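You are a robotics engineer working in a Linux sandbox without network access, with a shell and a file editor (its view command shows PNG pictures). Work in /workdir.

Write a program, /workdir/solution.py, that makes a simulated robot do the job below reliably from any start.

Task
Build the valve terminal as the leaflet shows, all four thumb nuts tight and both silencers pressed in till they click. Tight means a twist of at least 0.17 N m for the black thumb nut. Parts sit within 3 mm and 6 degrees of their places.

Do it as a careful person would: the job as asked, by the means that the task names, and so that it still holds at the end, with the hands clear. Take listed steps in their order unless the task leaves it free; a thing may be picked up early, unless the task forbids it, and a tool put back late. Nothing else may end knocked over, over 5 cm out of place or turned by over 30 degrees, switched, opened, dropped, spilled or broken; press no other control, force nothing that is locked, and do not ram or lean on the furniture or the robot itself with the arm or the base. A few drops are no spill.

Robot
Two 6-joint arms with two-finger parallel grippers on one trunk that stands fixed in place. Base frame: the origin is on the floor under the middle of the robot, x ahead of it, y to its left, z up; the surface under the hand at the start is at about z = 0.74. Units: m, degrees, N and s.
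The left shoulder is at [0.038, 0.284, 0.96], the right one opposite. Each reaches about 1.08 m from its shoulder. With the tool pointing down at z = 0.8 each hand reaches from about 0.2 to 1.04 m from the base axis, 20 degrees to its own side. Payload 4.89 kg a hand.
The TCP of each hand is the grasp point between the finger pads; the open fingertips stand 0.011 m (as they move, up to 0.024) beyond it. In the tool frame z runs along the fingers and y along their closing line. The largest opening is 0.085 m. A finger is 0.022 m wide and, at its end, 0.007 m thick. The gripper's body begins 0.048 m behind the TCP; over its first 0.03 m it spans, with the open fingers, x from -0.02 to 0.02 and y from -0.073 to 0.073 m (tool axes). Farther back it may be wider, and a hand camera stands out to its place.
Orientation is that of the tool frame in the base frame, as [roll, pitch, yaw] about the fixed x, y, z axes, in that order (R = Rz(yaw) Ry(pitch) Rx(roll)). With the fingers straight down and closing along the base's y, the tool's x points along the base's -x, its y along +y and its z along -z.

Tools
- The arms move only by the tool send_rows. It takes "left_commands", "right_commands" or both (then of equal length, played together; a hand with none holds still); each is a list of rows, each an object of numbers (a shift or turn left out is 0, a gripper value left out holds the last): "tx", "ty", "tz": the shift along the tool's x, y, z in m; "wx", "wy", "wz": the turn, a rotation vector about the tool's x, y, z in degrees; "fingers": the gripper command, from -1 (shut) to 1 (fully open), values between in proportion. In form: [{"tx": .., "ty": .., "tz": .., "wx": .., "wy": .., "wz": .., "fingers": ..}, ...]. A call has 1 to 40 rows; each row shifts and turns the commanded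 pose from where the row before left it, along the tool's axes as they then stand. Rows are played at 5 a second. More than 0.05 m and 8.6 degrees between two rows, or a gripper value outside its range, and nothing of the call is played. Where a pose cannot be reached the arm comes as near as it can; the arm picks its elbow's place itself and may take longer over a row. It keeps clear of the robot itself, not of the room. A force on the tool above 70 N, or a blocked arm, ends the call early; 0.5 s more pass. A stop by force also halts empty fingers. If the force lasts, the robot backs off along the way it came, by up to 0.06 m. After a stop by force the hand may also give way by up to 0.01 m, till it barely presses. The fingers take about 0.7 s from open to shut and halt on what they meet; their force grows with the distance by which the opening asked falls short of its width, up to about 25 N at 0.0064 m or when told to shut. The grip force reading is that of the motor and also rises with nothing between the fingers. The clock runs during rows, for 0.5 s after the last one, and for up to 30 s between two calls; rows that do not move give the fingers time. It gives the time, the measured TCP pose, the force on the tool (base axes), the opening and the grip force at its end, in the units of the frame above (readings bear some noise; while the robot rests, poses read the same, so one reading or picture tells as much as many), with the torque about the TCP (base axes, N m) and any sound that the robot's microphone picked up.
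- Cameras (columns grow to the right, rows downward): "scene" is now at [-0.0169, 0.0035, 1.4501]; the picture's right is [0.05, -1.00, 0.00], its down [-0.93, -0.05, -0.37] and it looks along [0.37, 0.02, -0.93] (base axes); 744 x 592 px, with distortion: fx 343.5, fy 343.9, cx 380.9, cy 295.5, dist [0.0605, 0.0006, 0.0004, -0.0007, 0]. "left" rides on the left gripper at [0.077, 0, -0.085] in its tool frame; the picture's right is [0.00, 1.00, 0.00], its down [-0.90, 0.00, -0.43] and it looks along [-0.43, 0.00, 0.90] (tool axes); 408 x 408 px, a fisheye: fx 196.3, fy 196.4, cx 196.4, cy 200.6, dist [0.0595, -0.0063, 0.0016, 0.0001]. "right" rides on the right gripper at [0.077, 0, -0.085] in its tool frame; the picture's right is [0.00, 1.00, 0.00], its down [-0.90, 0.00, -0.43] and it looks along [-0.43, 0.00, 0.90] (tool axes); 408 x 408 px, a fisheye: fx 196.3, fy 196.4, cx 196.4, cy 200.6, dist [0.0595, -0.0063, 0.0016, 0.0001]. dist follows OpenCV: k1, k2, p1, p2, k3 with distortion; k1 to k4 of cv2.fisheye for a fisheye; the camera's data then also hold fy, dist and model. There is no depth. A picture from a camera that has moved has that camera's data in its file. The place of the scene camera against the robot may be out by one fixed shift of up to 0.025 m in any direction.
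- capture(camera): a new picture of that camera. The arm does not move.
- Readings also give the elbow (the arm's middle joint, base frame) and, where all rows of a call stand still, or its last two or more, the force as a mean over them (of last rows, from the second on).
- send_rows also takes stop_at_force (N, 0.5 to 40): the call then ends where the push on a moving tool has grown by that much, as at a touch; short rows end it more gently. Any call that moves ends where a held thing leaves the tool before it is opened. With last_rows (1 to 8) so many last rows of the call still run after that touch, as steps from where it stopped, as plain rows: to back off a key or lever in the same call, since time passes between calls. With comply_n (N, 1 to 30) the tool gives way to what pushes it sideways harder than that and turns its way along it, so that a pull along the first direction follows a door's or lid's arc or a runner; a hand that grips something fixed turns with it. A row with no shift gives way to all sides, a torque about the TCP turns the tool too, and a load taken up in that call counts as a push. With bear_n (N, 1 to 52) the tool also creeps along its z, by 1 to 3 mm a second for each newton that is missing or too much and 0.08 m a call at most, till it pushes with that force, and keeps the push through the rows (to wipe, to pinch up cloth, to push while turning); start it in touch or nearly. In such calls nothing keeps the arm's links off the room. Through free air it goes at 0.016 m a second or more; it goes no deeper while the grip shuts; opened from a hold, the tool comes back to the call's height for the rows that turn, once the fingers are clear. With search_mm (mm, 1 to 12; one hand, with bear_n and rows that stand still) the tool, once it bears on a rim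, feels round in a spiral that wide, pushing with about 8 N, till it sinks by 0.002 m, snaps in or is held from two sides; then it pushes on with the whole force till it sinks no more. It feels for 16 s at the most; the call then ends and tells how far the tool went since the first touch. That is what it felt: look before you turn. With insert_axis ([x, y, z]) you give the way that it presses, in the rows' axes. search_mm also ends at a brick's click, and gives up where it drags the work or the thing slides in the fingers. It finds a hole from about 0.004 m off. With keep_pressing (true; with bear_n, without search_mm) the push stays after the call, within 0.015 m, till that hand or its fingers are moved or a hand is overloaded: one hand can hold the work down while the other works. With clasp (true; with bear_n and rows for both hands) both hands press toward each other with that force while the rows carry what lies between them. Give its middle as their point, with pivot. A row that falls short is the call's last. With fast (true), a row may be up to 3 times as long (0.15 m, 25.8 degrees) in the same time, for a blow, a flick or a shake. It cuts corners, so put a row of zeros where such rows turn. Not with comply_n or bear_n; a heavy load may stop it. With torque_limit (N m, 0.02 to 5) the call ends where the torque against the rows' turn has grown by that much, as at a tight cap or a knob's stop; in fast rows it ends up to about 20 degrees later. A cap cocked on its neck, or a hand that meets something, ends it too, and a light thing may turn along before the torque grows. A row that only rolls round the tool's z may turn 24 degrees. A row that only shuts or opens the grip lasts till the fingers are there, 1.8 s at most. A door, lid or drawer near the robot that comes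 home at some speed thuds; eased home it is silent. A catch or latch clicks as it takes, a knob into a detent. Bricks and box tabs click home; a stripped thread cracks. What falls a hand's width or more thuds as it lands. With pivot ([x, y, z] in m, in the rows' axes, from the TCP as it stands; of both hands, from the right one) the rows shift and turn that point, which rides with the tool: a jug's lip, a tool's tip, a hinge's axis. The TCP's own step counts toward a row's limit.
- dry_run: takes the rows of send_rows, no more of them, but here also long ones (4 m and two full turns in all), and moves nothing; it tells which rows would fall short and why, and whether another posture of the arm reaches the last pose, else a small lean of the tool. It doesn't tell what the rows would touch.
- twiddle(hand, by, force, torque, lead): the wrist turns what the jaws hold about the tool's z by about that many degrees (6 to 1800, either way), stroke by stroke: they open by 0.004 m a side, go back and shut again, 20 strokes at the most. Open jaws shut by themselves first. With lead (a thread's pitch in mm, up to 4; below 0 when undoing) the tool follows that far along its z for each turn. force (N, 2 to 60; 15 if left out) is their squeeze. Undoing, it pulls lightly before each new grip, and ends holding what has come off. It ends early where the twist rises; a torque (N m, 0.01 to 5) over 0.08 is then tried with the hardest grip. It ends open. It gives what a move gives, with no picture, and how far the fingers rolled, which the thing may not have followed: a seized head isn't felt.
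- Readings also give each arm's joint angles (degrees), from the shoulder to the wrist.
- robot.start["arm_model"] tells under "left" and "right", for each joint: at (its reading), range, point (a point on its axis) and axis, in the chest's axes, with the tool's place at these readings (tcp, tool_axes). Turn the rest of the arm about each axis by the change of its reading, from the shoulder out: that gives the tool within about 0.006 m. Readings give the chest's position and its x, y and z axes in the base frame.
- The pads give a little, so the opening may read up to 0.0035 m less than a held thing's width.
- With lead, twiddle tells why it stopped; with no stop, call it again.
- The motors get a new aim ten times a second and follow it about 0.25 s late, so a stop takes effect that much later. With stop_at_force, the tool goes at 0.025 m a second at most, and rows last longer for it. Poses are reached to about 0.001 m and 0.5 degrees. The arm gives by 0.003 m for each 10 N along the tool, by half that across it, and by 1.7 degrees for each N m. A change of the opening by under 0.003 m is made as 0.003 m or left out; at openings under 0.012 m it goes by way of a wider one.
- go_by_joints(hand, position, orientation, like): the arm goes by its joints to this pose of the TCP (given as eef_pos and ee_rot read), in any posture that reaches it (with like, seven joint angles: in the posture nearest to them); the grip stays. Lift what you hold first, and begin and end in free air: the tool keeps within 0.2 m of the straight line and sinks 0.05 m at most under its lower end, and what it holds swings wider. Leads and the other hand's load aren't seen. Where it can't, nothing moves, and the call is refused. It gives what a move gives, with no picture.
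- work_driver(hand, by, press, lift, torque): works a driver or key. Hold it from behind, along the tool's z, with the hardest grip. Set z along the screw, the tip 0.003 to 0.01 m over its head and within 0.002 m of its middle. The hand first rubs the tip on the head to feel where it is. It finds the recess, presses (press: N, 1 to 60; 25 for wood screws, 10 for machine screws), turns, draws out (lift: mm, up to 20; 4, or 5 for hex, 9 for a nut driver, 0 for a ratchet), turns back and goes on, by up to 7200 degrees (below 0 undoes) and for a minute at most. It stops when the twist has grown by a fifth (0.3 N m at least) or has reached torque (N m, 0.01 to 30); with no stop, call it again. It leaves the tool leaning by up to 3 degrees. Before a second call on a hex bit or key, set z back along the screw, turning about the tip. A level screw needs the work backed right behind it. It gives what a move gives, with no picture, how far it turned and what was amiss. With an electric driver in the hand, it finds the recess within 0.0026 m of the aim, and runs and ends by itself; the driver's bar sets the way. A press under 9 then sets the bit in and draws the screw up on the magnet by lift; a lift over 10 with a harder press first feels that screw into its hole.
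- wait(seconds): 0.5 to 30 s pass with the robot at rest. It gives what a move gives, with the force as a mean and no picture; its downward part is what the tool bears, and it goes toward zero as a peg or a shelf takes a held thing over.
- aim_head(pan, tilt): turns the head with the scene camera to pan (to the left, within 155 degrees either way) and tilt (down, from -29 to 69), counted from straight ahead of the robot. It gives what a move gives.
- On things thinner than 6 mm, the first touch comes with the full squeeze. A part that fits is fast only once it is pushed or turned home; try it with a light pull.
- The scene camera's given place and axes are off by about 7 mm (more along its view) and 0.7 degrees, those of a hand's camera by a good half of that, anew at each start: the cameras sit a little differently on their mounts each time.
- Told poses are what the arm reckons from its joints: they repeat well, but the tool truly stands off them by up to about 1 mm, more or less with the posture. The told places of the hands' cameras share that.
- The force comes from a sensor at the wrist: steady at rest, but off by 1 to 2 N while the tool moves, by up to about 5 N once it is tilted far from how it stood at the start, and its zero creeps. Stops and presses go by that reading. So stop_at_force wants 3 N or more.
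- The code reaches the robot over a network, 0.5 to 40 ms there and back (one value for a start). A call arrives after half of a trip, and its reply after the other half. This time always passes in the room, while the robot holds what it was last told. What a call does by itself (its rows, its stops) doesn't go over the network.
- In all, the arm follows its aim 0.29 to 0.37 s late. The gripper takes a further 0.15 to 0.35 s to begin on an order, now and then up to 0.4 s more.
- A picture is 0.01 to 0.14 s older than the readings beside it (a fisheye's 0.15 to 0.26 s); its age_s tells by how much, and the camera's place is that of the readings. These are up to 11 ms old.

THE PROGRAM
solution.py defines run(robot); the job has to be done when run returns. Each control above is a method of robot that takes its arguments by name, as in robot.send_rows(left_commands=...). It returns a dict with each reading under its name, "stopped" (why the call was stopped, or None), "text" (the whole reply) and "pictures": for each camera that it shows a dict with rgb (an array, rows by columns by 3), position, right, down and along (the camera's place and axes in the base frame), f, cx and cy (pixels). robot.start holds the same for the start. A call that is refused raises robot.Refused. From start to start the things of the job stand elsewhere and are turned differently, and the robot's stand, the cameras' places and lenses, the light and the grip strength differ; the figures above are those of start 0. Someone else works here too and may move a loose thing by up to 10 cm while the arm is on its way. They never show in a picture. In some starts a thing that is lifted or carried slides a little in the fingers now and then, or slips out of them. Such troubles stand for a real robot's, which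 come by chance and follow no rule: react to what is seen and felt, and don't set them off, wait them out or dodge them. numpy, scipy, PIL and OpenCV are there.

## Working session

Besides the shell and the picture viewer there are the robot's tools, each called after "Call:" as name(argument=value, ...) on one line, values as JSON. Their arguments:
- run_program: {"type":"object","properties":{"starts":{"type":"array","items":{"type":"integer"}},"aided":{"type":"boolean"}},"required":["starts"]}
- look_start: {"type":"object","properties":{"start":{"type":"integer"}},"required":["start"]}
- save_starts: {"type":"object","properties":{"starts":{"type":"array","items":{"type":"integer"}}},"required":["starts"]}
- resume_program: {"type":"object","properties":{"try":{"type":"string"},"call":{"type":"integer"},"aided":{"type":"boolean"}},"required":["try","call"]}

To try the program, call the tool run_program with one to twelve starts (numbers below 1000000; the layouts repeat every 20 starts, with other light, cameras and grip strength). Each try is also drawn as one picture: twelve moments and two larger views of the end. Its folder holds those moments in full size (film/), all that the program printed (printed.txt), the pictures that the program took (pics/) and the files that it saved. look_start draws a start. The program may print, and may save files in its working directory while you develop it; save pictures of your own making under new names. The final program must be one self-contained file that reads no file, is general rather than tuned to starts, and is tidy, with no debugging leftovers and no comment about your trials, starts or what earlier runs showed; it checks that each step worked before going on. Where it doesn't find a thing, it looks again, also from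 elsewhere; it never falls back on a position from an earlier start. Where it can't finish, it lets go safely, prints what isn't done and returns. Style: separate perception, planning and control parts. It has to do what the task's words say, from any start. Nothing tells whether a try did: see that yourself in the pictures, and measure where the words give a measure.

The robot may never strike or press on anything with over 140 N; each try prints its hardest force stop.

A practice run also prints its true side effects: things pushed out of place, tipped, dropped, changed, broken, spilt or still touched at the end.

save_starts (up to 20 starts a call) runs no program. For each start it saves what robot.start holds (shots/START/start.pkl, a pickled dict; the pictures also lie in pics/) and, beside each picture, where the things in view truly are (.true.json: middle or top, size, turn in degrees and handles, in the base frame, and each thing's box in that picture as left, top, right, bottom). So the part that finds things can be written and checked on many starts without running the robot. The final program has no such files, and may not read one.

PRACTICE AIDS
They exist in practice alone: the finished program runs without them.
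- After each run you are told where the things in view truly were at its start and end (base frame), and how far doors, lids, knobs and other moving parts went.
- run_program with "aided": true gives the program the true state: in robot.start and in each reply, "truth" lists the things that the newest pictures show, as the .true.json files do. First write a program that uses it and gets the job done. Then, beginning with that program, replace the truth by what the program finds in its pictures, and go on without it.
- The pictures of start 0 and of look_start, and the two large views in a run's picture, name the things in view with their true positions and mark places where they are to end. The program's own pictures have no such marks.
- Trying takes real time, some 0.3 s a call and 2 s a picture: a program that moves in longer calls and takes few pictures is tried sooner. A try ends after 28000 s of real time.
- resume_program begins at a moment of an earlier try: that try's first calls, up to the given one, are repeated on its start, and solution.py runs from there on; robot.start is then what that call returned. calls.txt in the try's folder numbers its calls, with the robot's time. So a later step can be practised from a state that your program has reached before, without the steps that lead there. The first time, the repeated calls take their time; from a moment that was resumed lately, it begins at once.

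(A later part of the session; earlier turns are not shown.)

View /workdir/tmp/a.png

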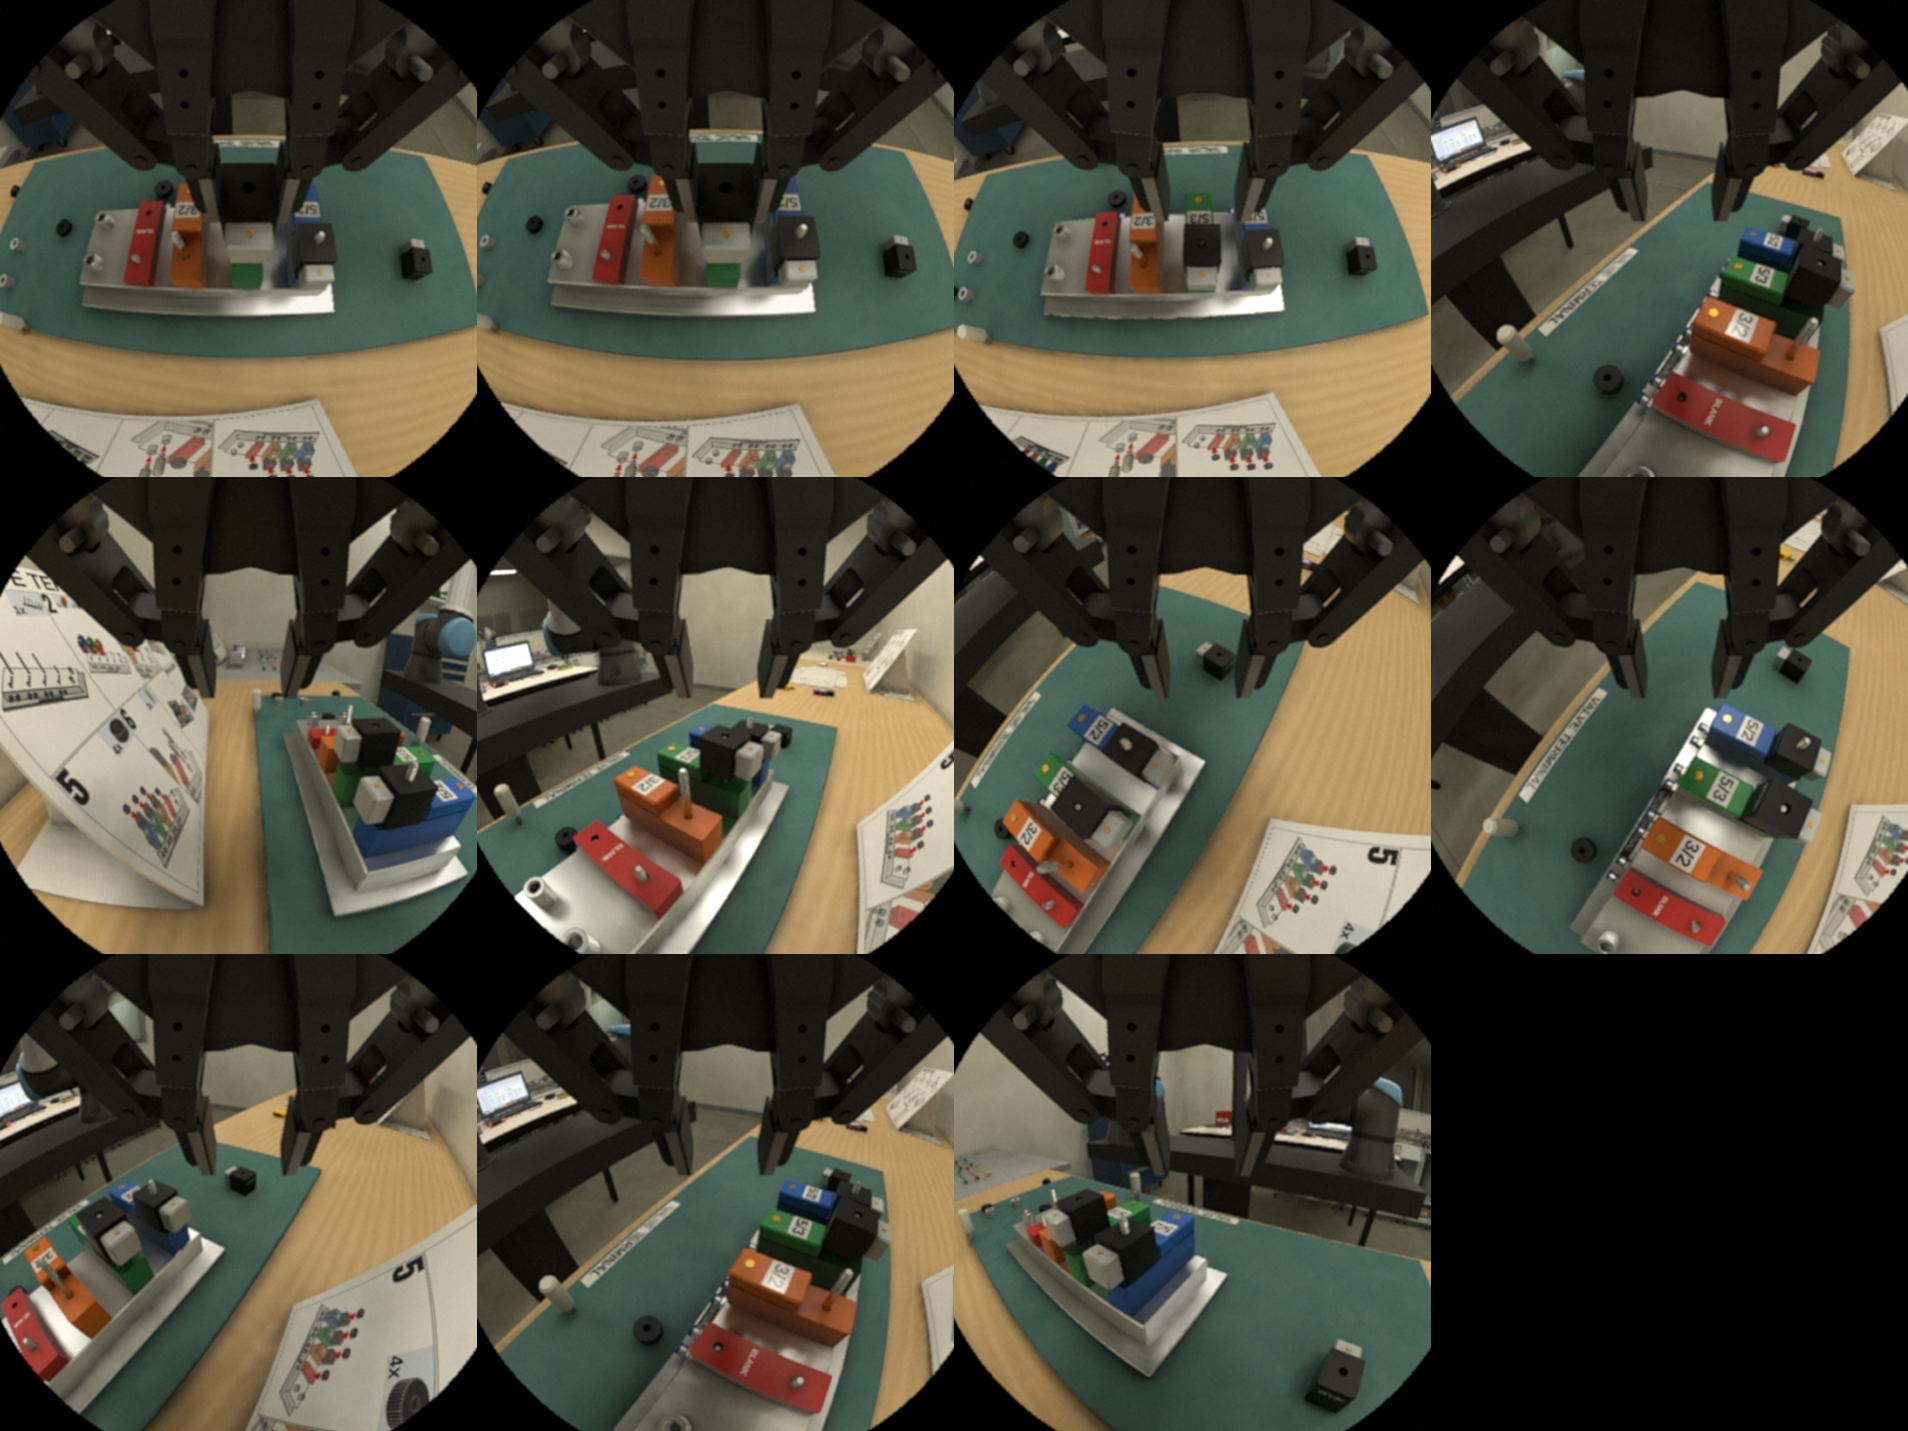

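```bash
cd /workdir; grep -v dry_run runs/017_start0/log.txt | awk '$1>=1098 && $1<=1415' | grep -v update | cut -c1-190; echo; grep -v dry_run runs/017_start6/log.txt | awk '$1>=1280' | grep -v update | cut -c1-170 | awk '/feel True/{n++; if(n%4!=1) next} {print}'; awk '$1>=127 && $1<=258' runs/017_start6/log.txt | grep -v "^    " | cut -c1-220 | head -20
```

```text
1098 1637.5 p130       ! send_rows ['stopped in row 6 (left hand): the held thing left the tool; the commanded pose is now the measured one']
1098 1637.5 p130 SETBACK the thumb nut slipped out of the fingers
1099 1640.5 p130 search_near [ 0.249 -0.255  0.89 ]
1127 1671.8 p137   examined left 4 thumb nut [ 0.245 -0.264  0.764] tilt 90 q 0.84 [err [-0.2  0.1 -1.1] yaw -178.8 tilt 90.0/90]
1131 1677.3 p137   plan left w 25 c 0.00 lean 15>15 final False [ 0.326 -0.184  0.764]
1134 1679.8 p138   confirm True q 0.89 thumb nut [ 0.245 -0.264  0.764] tilt 90 q 0.84 [err [-0.1  0.1 -1.2] yaw -179.2 tilt 90.0/90]
1139 1689.2 p138   took w 0.0243 f 25.0
1143 1696.2 p138     feel True short [0.3 0.3 7.1] F [1.9, 1.0, -0.9]
1145 1699.0 p138   set down
1162 1718.4 p142   examined left 4 thumb nut [ 0.323 -0.189  0.764] tilt 90 q 0.83 [err [-0.1  0.6 -0.4] yaw 179.6 tilt 90.0/90]
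1170 1729.5 p142   plan left w 25 c 0.00 lean 15>15 final False [ 0.326 -0.184  0.764]
1173 1732.1 p143   confirm True q 0.95 thumb nut [ 0.323 -0.189  0.764] tilt 90 q 0.83 [err [-0.1  0.6 -0.3] yaw 179.7 tilt 90.0/90]
1178 1741.6 p143   took w 0.024 f 24.5
1182 1747.8 p143     feel True short [-0.5 -0.7  7.4] F [1.8, 1.9, -1.2]
1184 1750.8 p143   set down
1201 1769.2 p147   examined left 4 thumb nut [ 0.322 -0.191  0.764] tilt 90 q 0.84 [err [ 0.1  0.2 -0.1] yaw 179.9 tilt 90.0/90]
1209 1779.7 p147   plan left w 25 c 0.00 lean 15>15 final False [ 0.326 -0.184  0.764]
1212 1782.3 p148   confirm True q 0.92 thumb nut [ 0.322 -0.191  0.764] tilt 90 q 0.84 [err [ 0.1  0.2 -0.2] yaw 179.7 tilt 90.0/90]
1217 1791.8 p148   took w 0.024 f 25.2
1221 1798.0 p148     feel True short [0.3 0.1 7.3] F [1.6, 1.3, -0.5]
1223 1800.7 p148   set down
1240 1819.1 p152   examined left 4 thumb nut [ 0.323 -0.19   0.764] tilt 90 q 0.82 [err [ 0.8  0.2 -0.2] yaw 179.7 tilt 90.0/90]
1248 1831.5 p152   plan left w 25 c 0.00 lean 15>15 final False [ 0.326 -0.184  0.764]
1251 1834.1 p153   confirm True q 0.92 thumb nut [ 0.323 -0.19   0.764] tilt 90 q 0.82 [err [ 0.8  0.3 -0.2] yaw 179.7 tilt 90.0/90]
1256 1843.7 p153   took w 0.024 f 24.8
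1260 1850.0 p153     feel True short [0.3 0.2 7. ] F [2.0, 0.7, -0.2]
1262 1852.8 p153   set down
1278 1869.8 p157   examined left 4 thumb nut [ 0.323 -0.19   0.764] tilt 90 q 0.85 [err [ 0.7  0.5 -0.5] yaw 179.4 tilt 90.0/90]
1286 1880.2 p157   plan left w 25 c 0.00 lean 15>15 final False [ 0.326 -0.184  0.764]
1289 1882.7 p158   confirm True q 0.95 thumb nut [ 0.323 -0.19   0.764] tilt 90 q 0.85 [err [ 0.7  0.4 -0.4] yaw 179.3 tilt 90.0/90]
1294 1892.3 p158   took w 0.024 f 25.1
1298 1898.8 p158     feel True short [0.1 0.2 7. ] F [2.5, 0.8, -0.4]
1300 1901.3 p158   set down
1316 1918.4 p162   examined left 4 thumb nut [ 0.323 -0.19   0.764] tilt 90 q 0.84 [err [ 0.6  0.2 -0.4] yaw 179.2 tilt 90.0/90]
1324 1928.6 p162   plan left w 25 c 0.00 lean 15>15 final False [ 0.326 -0.184  0.764]
1327 1931.1 p163   confirm True q 0.93 thumb nut [ 0.323 -0.19   0.764] tilt 90 q 0.84 [err [ 0.5  0.2 -0.5] yaw 179.5 tilt 90.0/90]
1332 1940.6 p163   took w 0.024 f 24.7
1336 1946.9 p163     feel True short [0.  0.1 6.4] F [1.7, 1.2, -0.8]
1338 1949.7 p163   set down
1355 1968.4 p167   examined left 4 thumb nut [ 0.321 -0.193  0.763] tilt 90 q 0.77 [err [-2.4 -3.3 -0.6] yaw -0.6 tilt 90.0/90]
1359 1976.1 p167   plan left w 25 c 0.33 lean 45>45 final False [ 0.322 -0.19   0.752]
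1362 1978.7 p168   confirm True q 0.68 thumb nut [ 0.321 -0.193  0.763] tilt 90 q 0.77 [err [-2.4 -3.4 -0.5] yaw -0.8 tilt 90.0/90]
1367 1988.0 p168   took w 0.024 f 24.9
1371 2001.8 p168     feel True short [0.1 0.4 5.6] F [3.4, 0.8, -1.0]
1373 2004.6 p168   set down
1390 2028.0 p172   examined left 4 thumb nut [ 0.323 -0.19   0.759] tilt 180 q 0.90 [err [-0.2 -0.7  0.5] yaw 145.7 tilt 180.0/180]
1390 2028.0 p172 SETBACK there is no way to take the thumb nut
1412 2064.4 p176   examined right 4 thumb nut [ 0.323 -0.19   0.76 ] tilt 180 q 0.83 [err [ 0.2 -0.9  0.6] yaw 42.8 tilt 180.0/180]
1412 2064.4 p176 SETBACK there is no way to take the thumb nut

                    blue valve [0.631 0.34  0.753] tilt 90 q 0.69 [err [-0.5  1.1 -0.5] yaw 5.3 tilt 90.0/90]
                    green valve [0.436 0.237 0.774] tilt 0 q 0.84 [err [ 0.7  0.2 -0.1] yaw 0.1 tilt 0.0/0]
                    orange valve [0.462 0.299 0.774] tilt 0 q 0.75 [err [-0.2  0.3 -0.2] yaw -0.4 tilt 0.0/0]
                    red plate [0.335 0.027 0.76 ] tilt 0 q 0.89 [err [ 0.5  0.  -0.3] yaw -0.6 tilt 0.0/0]
                    coil [0.296 0.187 0.766] tilt 0 q 0.70 [err [ 0.6  0.5 -0.6] yaw -0.3 tilt 0.0/0]
                    coil [0.363 0.451 0.76 ] tilt 22 q 0.68 [err [-1.   0.1 -0.3] yaw 0.5 tilt 21.6/23]
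                    coil [0.287 0.301 0.767] tilt 0 q 0.71 [err [-0.   0.4 -0.3] yaw -0.5 tilt 0.0/0]
                    silencer [ 0.413 -0.407  0.747] tilt 90 q 0.79 [err [-0.5 -0.4 -1.8] yaw 0.3 tilt 90.0/90]
                    thumb nut [ 0.324 -0.345  0.76 ] tilt 0 q 0.76 [err [-0.2  0.6  0.8] yaw 85.9 tilt 0.0/0]
                    thumb nut [ 0.558 -0.227  0.758] tilt 0 q 0.64 [err [-0.   0.1 -0.6] yaw 58.3 tilt 0.0/0]
                    silencer [ 0.33  -0.09   0.779] tilt 0 q 0.90 [err [ 0.7 -0.1 -0. ] yaw 94.9 tilt 0.0/0]
                    thumb nut [ 0.494 -0.316  0.758] tilt 0 q 0.62 [err [ 0.6  0.4 -0.9] yaw 17.1 tilt 0.0/0]
                    thumb nut [ 0.603 -0.1    0.751] tilt 56 q 0.42 [err [-0.1 -0.5 -0.7] yaw 149.5 tilt 56.1/55]
                    green valve [0.436 0.237 0.774] tilt 0 q 0.84 [err [ 0.7  0.2 -0.1] yaw 0.1 tilt 0.0/0]
                    orange valve [0.462 0.299 0.774] tilt 0 q 0.75 [err [-0.2  0.3 -0.2] yaw -0.4 tilt 0.0/0]
                    red plate [0.335 0.027 0.76 ] tilt 0 q 0.89 [err [ 0.5  0.  -0.3] yaw -0.6 tilt 0.0/0]
                    coil [0.296 0.187 0.766] tilt 0 q 0.70 [err [ 0.6  0.5 -0.6] yaw -0.3 tilt 0.0/0]
                    coil [0.363 0.451 0.76 ] tilt 22 q 0.68 [err [-1.   0.1 -0.3] yaw 0.5 tilt 21.6/23]
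                    coil [0.287 0.301 0.767] tilt 0 q 0.71 [err [-0.   0.4 -0.3] yaw -0.5 tilt 0.0/0]
                    silencer [ 0.413 -0.407  0.747] tilt 90 q 0.79 [err [-0.5 -0.4 -1.8] yaw 0.3 tilt 90.0/90]
                    thumb nut [ 0.324 -0.345  0.76 ] tilt 0 q 0.76 [err [-0.2  0.6  0.8] yaw 85.9 tilt 0.0/0]
                    thumb nut [ 0.558 -0.227  0.758] tilt 0 q 0.64 [err [-0.   0.1 -0.6] yaw 58.3 tilt 0.0/0]
                    silencer [ 0.33  -0.09   0.779] tilt 0 q 0.90 [err [ 0.7 -0.1 -0. ] yaw 94.9 tilt 0.0/0]
                    thumb nut [ 0.494 -0.316  0.758] tilt 0 q 0.62 [err [ 0.6  0.4 -0.9] yaw 17.1 tilt 0.0/0]
                    thumb nut [ 0.603 -0.1    0.751] tilt 56 q 0.42 [err [-0.1 -0.5 -0.7] yaw 149.5 tilt 56.1/55]
                    blue valve [0.728 0.346 0.753] tilt 90 q 0.70 [err [0.1 1.6 0.3] yaw 153.0 tilt 90.0/90]
1301 2006.9 p150   examined right 4 silencer [ 0.413 -0.407  0.748] tilt 90 q 0.78 [err [-0.3 -0.2 -0.5] yaw 0.4 tilt 90.2/90]
1305 2019.4 p150   plan right w 18 c 0.30 lean 30>60 final True [ 0.459 -0.079  0.791]
1308 2022.0 p151   confirm True q 0.90 silencer [ 0.413 -0.407  0.748] tilt 90 q 0.78 [err [-0.3 -0.2 -0.5] yaw 0.5 tilt 90.2/90]
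1313 2031.6 p151   took w 0.0177 f 25.9
1317 2039.0 p152   load d [0. 0. 0.] [0. 0. 0.] [err [ 0.3 -0.5 -0.2] yaw -78.2 tilt 0.1/0]
1317 2039.0 p152   track 0.58 d [1.1 1.5] -0.61
1321 2045.3 p153   load d [0. 0. 0.] [0. 0. 0.] [err [-0.2  0.2  0.4] yaw -78.1 tilt 0.2/0]
1321 2045.3 p153   track 0.64 d [0.2 0.4] 0.31
1323 2049.1 p153     feel True short [-0.5  0.2  4.4] F [0.5, -0.1, 2.1]
1331 2065.4 p153     feel True short [0.1 0.9 2.2] F [0.7, -0.2, 1.8]
1339 2080.7 p153     feel True short [0.4 0.2 5.5] F [1.1, -0.2, 2.9]
1347 2096.7 p153     feel True short [ 0.2 -0.2  3.7] F [0.2, -0.6, 2.2]
1355 2111.9 p153     feel True short [-0.3 -0.4  5.6] F [0.3, -0.6, 3.1]
1360 2120.7 p153 SETBACK the silencer does not go on
1368 2136.1 p153   set down
1384 2153.7 p157   examined right 4 silencer [ 0.333 -0.029  0.761] tilt 90 q 0.90 [err [ 0.5  0.3 -0.4] yaw -0.2 tilt 90.0/90]
1388 2162.6 p157   plan right w 18 c 0.30 lean 30>60 final True [ 0.46  -0.081  0.791]
1391 2165.1 p158   confirm True q 0.98 silencer [ 0.333 -0.029  0.761] tilt 90 q 0.90 [err [ 0.5  0.3 -0.4] yaw -0.2 tilt 90.0/90]
1396 2174.6 p158   took w 0.0177 f 25.8
1400 2179.3 p159   load d [0. 0. 0.] [0. 0. 0.] [err [ 0.9  0.3 -0.1] yaw -77.8 tilt 0.2/0]
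1400 2179.3 p159   track 0.64 d [-0.2 -0.3] -0.03
1404 2185.6 p160   load d [0. 0. 0.] [0. 0. 0.] [err [1.1 0.3 0.1] yaw -77.8 tilt 0.2/0]
1404 2185.6 p160   track 0.62 d [0.2 0.6] 0.03
1406 2189.1 p160     feel True short [ 0.3 -0.3  5.4] F [0.0, -0.5, 2.8]
1415 2206.0 p160     feel True short [0.2 0.4 2.9] F [0.4, -0.1, 2.4]
1423 2221.0 p160     feel True short [-0.3 -0.2  5.8] F [0.5, -0.5, 3.6]
1431 2236.9 p160     feel True short [0.6 0.  2.9] F [0.3, -0.6, 2.9]
1440 2253.4 p160     feel True short [0.5 0.3 5.9] F [1.0, -0.7, 2.9]
1445 2262.0 p160 SETBACK the silencer does not go on
1453 2277.4 p160   set down
1469 2295.3 p164   examined right 4 silencer [ 0.333 -0.029  0.761] tilt 90 q 0.90 [err [ 0.4  0.1 -0.4] yaw -0.8 tilt 90.0/90]
1473 2304.4 p164   plan right w 18 c 0.30 lean 30>60 final True [ 0.46  -0.081  0.791]
1476 2307.0 p165   confirm True q 0.98 silencer [ 0.333 -0.029  0.761] tilt 90 q 0.90 [err [ 0.4  0.1 -0.4] yaw -0.8 tilt 90.0/90]
1481 2316.7 p165   took w 0.0177 f 26.2
1485 2321.4 p166   load d [0. 0. 0.] [0. 0. 0.] [err [ 1.2 -0.1  0.7] yaw -75.6 tilt 0.1/0]
1485 2321.4 p166   track 0.63 d [-0.3 -0.4] 0.02
1489 2327.7 p167   load d [0. 0. 0.] [0. 0. 0.] [err [ 1.2 -0.1  0.8] yaw -75.6 tilt 0.1/0]
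1489 2327.7 p167   track 0.64 d [0.2 0.2] 0.09
1491 2331.2 p167     feel True short [0.4 0.2 5.3] F [0.4, -1.3, 3.3]
1497 2343.2 p167     feel False short [-0.4 -0.5 -0.5] F [0.5, -1.1, 2.8]
1503 2350.5 p168   track 0.75 d [-0.1  0.4] -0.02
1508 2357.0 p169   track 0.73 d [-1.6 -1.4] -0.10
1510 2362.0 p169     feel True short [0.7 0.2 5.5] F [0.8, -1.5, 2.1]
1511 2363.7 p169       ! send_rows ['heard: snap']
1511 2363.7 p169     bear 20 snaps 1 z 0.8710 F [-1.1, -3.7, 18.4]
1519 2375.4 p169 END real 2446 cpu 191 MB 421
 127  192.0 p27    confirm True q 0.87 blue valve [0.632 0.339 0.753] tilt 90 q 0.85 [err [-0.1  0.2 -0.2] yaw -150.0 tilt 90.0/90]
 132  202.2 p27    took w 0.0441 f 25.5
 134  206.4 p27        ! send_rows ['stopped in row 19 (left hand): the held thing left the tool; the commanded pose is now the measured one']
 134  206.4 p27  SETBACK the blue valve slipped out of the fingers
 135  209.4 p27  search_near [0.529 0.385 0.84 ]
 145  218.3 p29        ! send_rows ['stopped in row 6 (left hand): the held thing left the tool; the commanded pose is now the measured one']
 146  219.3 p29  SETBACK the arm did not get where it was sent
 147  222.4 p29  sweep 1
 231  301.4 p47  furniture mat [0.432 0.032] -89.4 leaflet [0.774 0.013] -85.8
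 231  301.4 p47    update 18 pics, 13 loose
 243  326.0 p49    update 2 pics, 13 loose
 251  337.1 p51    update 4 pics, 13 loose
 251  337.1 p51    examined left 4 blue valve [0.728 0.345 0.753] tilt 90 q 0.86 [err [ 0.1  0.7 -0.1] yaw 142.4 tilt 90.0/90]
 255  349.1 p51    plan left w 44 c 1.20 lean 45>45 final False [0.529 0.395 0.797]
 258  351.6 p52    confirm True q 0.73 blue valve [0.728 0.345 0.753] tilt 90 q 0.86 [err [ 0.3  0.7 -0.1] yaw 134.9 tilt 90.0/90]
```

```bash
cd /workdir; awk '$1>=868 && $1<=920' runs/017_start4/log.txt | grep roll | awk '{printf "%s/%s/%s ", $6,$8,$14}'; echo; echo;  awk '$1>=1000 && $1<=1096' runs/017_start4/log.txt | grep roll | awk '{printf "%s/%s/%s ", $6,$8,$14}'; echo; ls runs | head -12; for r in 008 009 010 011; do echo $r; tail -2 runs/${r}_*/calls.txt; done; grep -n "twiddle" runs/007_start5/solution.py runs/007_start5/calls.txt; cat runs/007_start5/solution.py | head -90
```

```text
4/0.15/0.0248 4/0.09/0.0248 4/0.05/0.0248 4/0.04/0.0248 4/0.03/0.0248 4/0.03/0.0245 4/0.14/0.0245 4/0.19/0.0245 4/0.16/0.0248 4/0.11/0.0248 4/0.07/0.0248 4/0.07/0.0248 4/0.0/0.0245 4/0.04/0.0245 4/0.13/0.0245 12/0.05/0.0248 12/0.21/0.0245 4/0.14/0.0245 4/0.13/0.0248 4/0.12/0.0248 4/0.09/0.0248 4/0.07/0.0248 4/0.0/0.0245 4/0.05/0.0245 4/0.17/0.0245 4/0.17/0.0248 4/0.13/0.0248 4/0.1/0.0248 4/0.08/0.0248 4/0.06/0.0248 4/-0.02/0.0245 4/0.13/0.024 12/0.04/0.0248 12/0.05/0.024 12/0.18/0.0248 4/0.03/0.0248 4/0.09/0.0248 4/0.02/0.0248 4/0.04/0.0245 4/0.16/0.0245 4/0.19/0.0245 4/0.23/0.0248 4/0.12/0.0248 

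288/-0.01/0.024 182/0.05/0.024 11/0.13/0.0245 4/0.16/0.0245 4/0.19/0.0245 4/0.12/0.0248 4/0.15/0.0248 4/0.11/0.0248 4/0.12/0.0248 4/0.02/0.0248 4/0.03/0.0245 4/0.15/0.024 4/0.19/0.0245 4/0.13/0.0248 4/0.08/0.0248 4/0.13/0.0248 4/0.1/0.0248 4/0.04/0.0248 4/0.04/0.0245 4/0.19/0.0245 4/0.19/0.0245 4/0.18/0.0248 4/0.06/0.0248 4/0.09/0.0248 4/0.04/0.0248 4/0.01/0.0245 4/0.09/0.0245 4/0.16/0.0245 4/0.16/0.0248 4/0.11/0.0248 4/0.11/0.0248 4/0.08/0.0248 4/0.03/0.0248 4/-0.01/0.0245 4/0.13/0.024 4/0.15/0.0245 4/0.21/0.0248 4/0.15/0.0248 4/0.09/0.0248 4/0.07/0.0248 4/0.02/0.0248 4/0.0/0.0245 4/0.14/0.024 4/0.17/0.0245 4/0.15/0.0248 4/0.14/0.0248 4/0.08/0.0248 4/0.09/0.0248 4/0.01/0.0248 4/0.08/0.0245 4/0.14/0.0245 4/0.17/0.0245 4/0.18/0.0248 4/0.09/0.0248 4/0.06/0.0248 4/0.05/0.0248 4/-0.03/0.0245 4/0.1/0.024 4/0.18/0.0245 4/0.18/0.0248 4/0.16/0.0248 4/0.11/0.0248 4/0.07/0.0248 4/0.05/0.0248 4/0.01/0.0245 4/0.13/0.024 4/0.19/0.0245 4/0.18/0.0248 4/0.14/0.0248 4/0.12/0.0248 4/0.0/0.0248 4/0.03/0.0248 12/0.09/0.0248 4/0.05/0.0248 4/-0.01/0.0245 4/0.09/0.024 4/0.22/0.0245 4/0.19/0.0248 4/0.2/0.0248 4/0.12/0.0248 
002_start6
003_start5
004_start6
005_start5
006_start5
007_start5
008_start5
009_start0
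009_start10
009_start11
009_start12
009_start14
008
110 175.4 s send_rows
111 175.5 s capture
009
010
122 142.4 s capture
123 146.5 s send_rows
011
504 20.3 s dry_run
505 20.3 s dry_run
runs/007_start5/solution.py:387:        r=g.call('twiddle',hand='left',by=360 if k<2 else 900,lead=1.0,torque=0.25,force=15); h.aim=h.tool; h.show('twiddle',S@G); print(h.read('joint angles')); tr('black thumb nut')
runs/007_start5/calls.txt:62:62 98.8 s twiddle
runs/007_start5/calls.txt:64:64 128.4 s twiddle
runs/007_start5/calls.txt:66:66 193.3 s twiddle
runs/007_start5/calls.txt:68:68 252.0 s twiddle
import itertools
from dataclasses import dataclass, field

import cv2
import numpy as np
from scipy import ndimage
from scipy.optimize import least_squares
from scipy.spatial.transform import Rotation

# =====================================================================================
# Geometry.  Lengths are in metres, angles in degrees, poses are 4 x 4 matrices.
# =====================================================================================

MM = 0.001
X, Y, Z = np.eye(3)
HANDS = ("left", "right")


def unit(v):
    return v / (np.linalg.norm(v, axis=-1, keepdims=True) + 1e-12)


def pose(position=(0, 0, 0), rotation=np.eye(3)):
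    result = np.eye(4)
    result[:3, :3], result[:3, 3] = rotation, position
    return result


def spin(vector):
    """The rotation matrix of a rotation vector."""
    return cv2.Rodrigues(np.radians(np.asarray(vector, float)))[0]


def spin_of(rotation):
    return Rotation.from_matrix(rotation).as_rotvec(degrees=True)


def turned(vector):
    return pose(rotation=spin(vector))


def shifted(frame, by):
    return pose(frame[:3, 3] + by, frame[:3, :3])


def inverse(frame):
    return pose(-frame[:3, :3].T @ frame[:3, 3], frame[:3, :3].T)


def carry(frame, points):
    return np.asarray(points, float) @ frame[:3, :3].T + frame[:3, 3]


def angle_between(a, b):
    return np.degrees(np.arccos(np.clip(unit(a) @ unit(b), -1, 1)))


def swing(a, b):
    """The rotation vector of the shortest turn from direction a to direction b."""
    return unit(np.cross(a, b)) * angle_between(a, b)


def heading(vector):
    return np.degrees(np.arctan2(vector[1], vector[0]))


def wrap(angle):
    return (angle + 180) % 360 - 180


def gap(a, b):
    """Distance and angle between two poses."""
    return np.linalg.norm(a[:3, 3] - b[:3, 3]), np.linalg.norm(spin_of(a[:3, :3].T @ b[:3, :3]))


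FINGERS_DOWN = np.diag([-1.0, 1.0, -1.0])


def pointing_down(position, yaw=0.0, lean=0.0):
    """A tool pose. At yaw 0 the camera is on the robot's side; a positive lean raises it."""
    return pose(position, spin(Z * yaw) @ spin(Y * lean) @ FINGERS_DOWN)


class Arm:
    """Kinematics of one arm in its elbow-up posture."""

    def __init__(self, model, chest):
        points, axes = np.array(model["point"]) + chest, np.array(model["axis"])
        self.side = -axes[0][2]
        self.base = points[0]tail: option used in invalid context -- 2
```

```bash
cd /workdir/dev; wc -l src/*.py devlog.py; cat devlog.py; cat ed.py
```

```text
  104 src/a_geom.py
  113 src/b_shapes.py
  137 src/c_things.py
  188 src/d_picture.py
  229 src/e_survey.py
   50 src/f_fixtures.py
  116 src/g_bench.py
   65 src/k_arm.py
   88 src/l_space.py
  158 src/m_grasps.py
  151 src/p_hand.py
  459 src/q_job.py
   83 devlog.py
 1941 total


# ---- development log (not part of the final program)
import time, pickle, resource, traceback
class Spy:
    def __init__(s, robot): s.r=robot; s.start=robot.start; s.Refused=robot.Refused; s.n=0; s.t=0; s.truth=robot.start.get('truth'); s.last={}; s.pic=0; s.shots=[]
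    def __getattr__(s, name):
        def call(**a):
            r=getattr(s.r,name)(**a); s.n+=1; s.t=r.get('t',s.t)
            if name=='capture':
                s.truth=r.get('truth'); s.pic+=1; d=dict(r['pictures'][a['camera']]); d.update(cam=a['camera'],truth=s.truth,read={k:v for k,v in s.last.items() if k not in('pictures','truth','text')},t=s.t,n=s.n); s.shots.append(d)
            elif 't' in r: s.last=r
            extra=[l[:150] for l in r['text'].split('\n') if l.startswith('heard') or (l.startswith('stopped') and 'as was asked' not in l and 'amount asked' not in l) or 'fall short' in l or 'fell short' in l]
            if extra: log('      !',name,extra)
            return r
        return call
def log(*a):
    with open('log.txt','a') as f: print('%4d %6.1f p%-3d'%(SPY.n,SPY.t,len(SPY.shots)-1),*a,file=f)
def vs_truth(body,word=None):
    if not SPY.truth: return ''
    c=body.middle; T=[t for t in SPY.truth if word is None or word in t['name']]
    if not T: return 'unseen'
    t=min(T,key=lambda t:np.linalg.norm(np.array(t['centre'])-c)); yaw=Rotation.from_matrix(body.pose[:3,:3]).as_euler('xyz',degrees=True)[2]
    return f"[err {np.round((c-t['centre'])*1e3,1)} yaw {wrap(yaw-t['yaw']):.1f} tilt {angle_between(body.pose[:3,2],Z):.1f}/{t['tilt']}]"
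def dsc(p): return f"{p.kind.name} {np.round(p.middle,3)} tilt {angle_between(p.pose[:3,2],Z):.0f} q {p.quality:.2f} {vs_truth(p,p.kind.name.split()[-1])}"
def hook(owner,name,after=None,before=None):
    f=getattr(owner,name) if not isinstance(owner,dict) else owner[name]
    def g(*a,**k):
        if before: log(before(*a,**k))
        r=f(*a,**k)
        if after:
            m=after(r,*a,**k)
            if m: log(m)
        return r
    if isinstance(owner,dict): owner[name]=g
    else: setattr(owner,name,g)
G=globals()
_si=Setback.__init__
def _init(s,*a): _si(s,*a); log('SETBACK',*a)
Setback.__init__=_init
hook(G,'calibrate',lambda r,m,P,o: f"calibrate {len(P)} share {r:.2f} mount {np.round((inverse(CAMERA_MOUNT)@P[0].camera.mount)[:3,3]*1e3,1)} {np.round(spin_of((inverse(CAMERA_MOUNT)@P[0].camera.mount)[:3,:3]),2)} {vs_truth(m,'manifold')}")
hook(Bench,'refine_furniture',lambda r,b,P: f"furniture mat {np.round(b.mat.pose[:2,3],3)} {heading(b.mat.pose[:3,0]):.1f} leaflet {np.round(b.leaflet.pose[:2,3],3)} {heading(b.leaflet.pose[:3,0]):.1f}")
hook(Bench,'update_parts',lambda r,b,P,near=None: f"  update {len(P)} pics, {len(b.loose)} loose"+('' if near is not None else ''.join('\n                    '+dsc(p) for p in b.loose)))
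hook(Lookout,'examine',lambda r,s,p: f"  examined {s.hand.name} {len(r[1])} "+dsc(r[0]))
hook(Lookout,'search_near',before=lambda s,p: f'search_near {np.round(p,3)}')
hook(Lookout,'sweep',before=lambda s: f'sweep {s.sweeps}')
hook(Fitter,'complete',before=lambda s,slot: f'== {slot.name}   cpu {time.process_time():.0f}')
hook(Fitter,'approach',lambda r,s,p,slot: f"  plan {s.hand.name} w {r.grasp.width*1e3:.0f} c {r.grasp.cost:.2f} lean {lean_of(p.pose@r.grasp.pose):.0f}>{lean_of(r.target@r.grasp.pose):.0f} final {r.final} {np.round(r.target[:3,3],3)}")
hook(Bench,'confirm',lambda r,b,p,P: f"  confirm {r} q {b.survey(P[-1:]).quality(p,P[-1:]):.2f} "+dsc(p))
hook(Fitter,'take',lambda r,s,*a: f"  took w {s.hand.reading('width')} f {s.hand.reading('grasp_force')}")
_ml=measure_load
def measure_load(load,pic):
    r=_ml(load,pic); e=r@inverse(load.pose); c=carry(r,load.shape.middle)-load.middle; SPY.shots[-1]['load']=(load.kind.name,load.pose,r,load.grasp.width); SPY.shots[-1]['mount']=pic.camera.mount
    log(f"  load d {np.round(c*1e3,1)} {np.round(spin_of(e[:3,:3]),1)} {vs_truth(Body(load.shape,pic.carrier@r),load.kind.name.split()[-1])}"); return r
_fe=fit_edges
def fit_edges(*a,**k):
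    SPY.share=_fe(*a,**k); return SPY.share
_tm=Bench.track_manifold
def _track(b,P,o=()):
    old=b.manifold.pose; r=_tm(b,P,o); e=inverse(old)@b.manifold.pose; SPY.shots[-1].update(M=b.manifold.pose,mount=P[0].camera.mount,filled={s.name:h for s,h in b.filled.items()})
    log(f"  track {SPY.share:.2f} d {np.round(e[:2,3]*1e3,1)} {spin_of(e[:3,:3])[2]:.2f}"); return r
Bench.track_manifold=_track
hook(Bench,'misfit',lambda r,*a: f"  misfit {r[0]*1e3:.1f} {r[1]:.1f}")
_feel=Hand.feel
def _f(s,goal,step=MM,force=4):
    r=_feel(s,goal,step,force)
    if r or step==MM: log(f"    feel {r} short {np.round((s.tool-goal)[:3,3]*1e3,1)} F {s.reading('force')}")
    return r
Hand.feel=_f
hook(Hand,'roll',lambda r,s,a,**k: a>0 and f"    roll {a:.0f}: {r:.0f} twist {s.twist} F {s.reading('force')} w {s.reading('width')} {s.reading('grasp_force')}")
hook(Hand,'bear',lambda r,s,f: f"    bear {f} snaps {s.snaps} z {s.tool[2,3]:.4f} F {s.reading('force')}")
hook(Fitter,'turn_firmly',lambda r,s,st,z: f"  firm zero {z} angle {r[0]:.0f} peak {r[1]:.2f}")
hook(Fitter,'set_down',lambda r,s,f: '  set down')
_run=run
def run(robot):
    global SPY
    np.set_printoptions(precision=4,suppress=True,linewidth=200)
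    SPY=Spy(robot); t0=time.time()
    try: _run(SPY)
    except Exception: log(traceback.format_exc()); raise
    finally:
        log('END real',round(time.time()-t0),'cpu',round(time.process_time()),'MB',resource.getrusage(resource.RUSAGE_SELF).ru_maxrss//1024)
        pickle.dump(SPY.shots,open('shots.pkl','wb'))
def sub(path, old, new, count=1):
    s=open('/workdir/dev/'+path).read()
    assert s.count(old)>=1, ('missing', path, old[:60])
    assert count==0 or s.count(old)==count, ('ambiguous', path, s.count(old), old[:60])
    open('/workdir/dev/'+path,'w').write(s.replace(old,new))
def between(path, first, last, new):
    s=open('/workdir/dev/'+path).read()
    a=s.index(first); b=s.index(last,a) if last else len(s)
    open('/workdir/dev/'+path,'w').write(s[:a]+new+s[b:])
```

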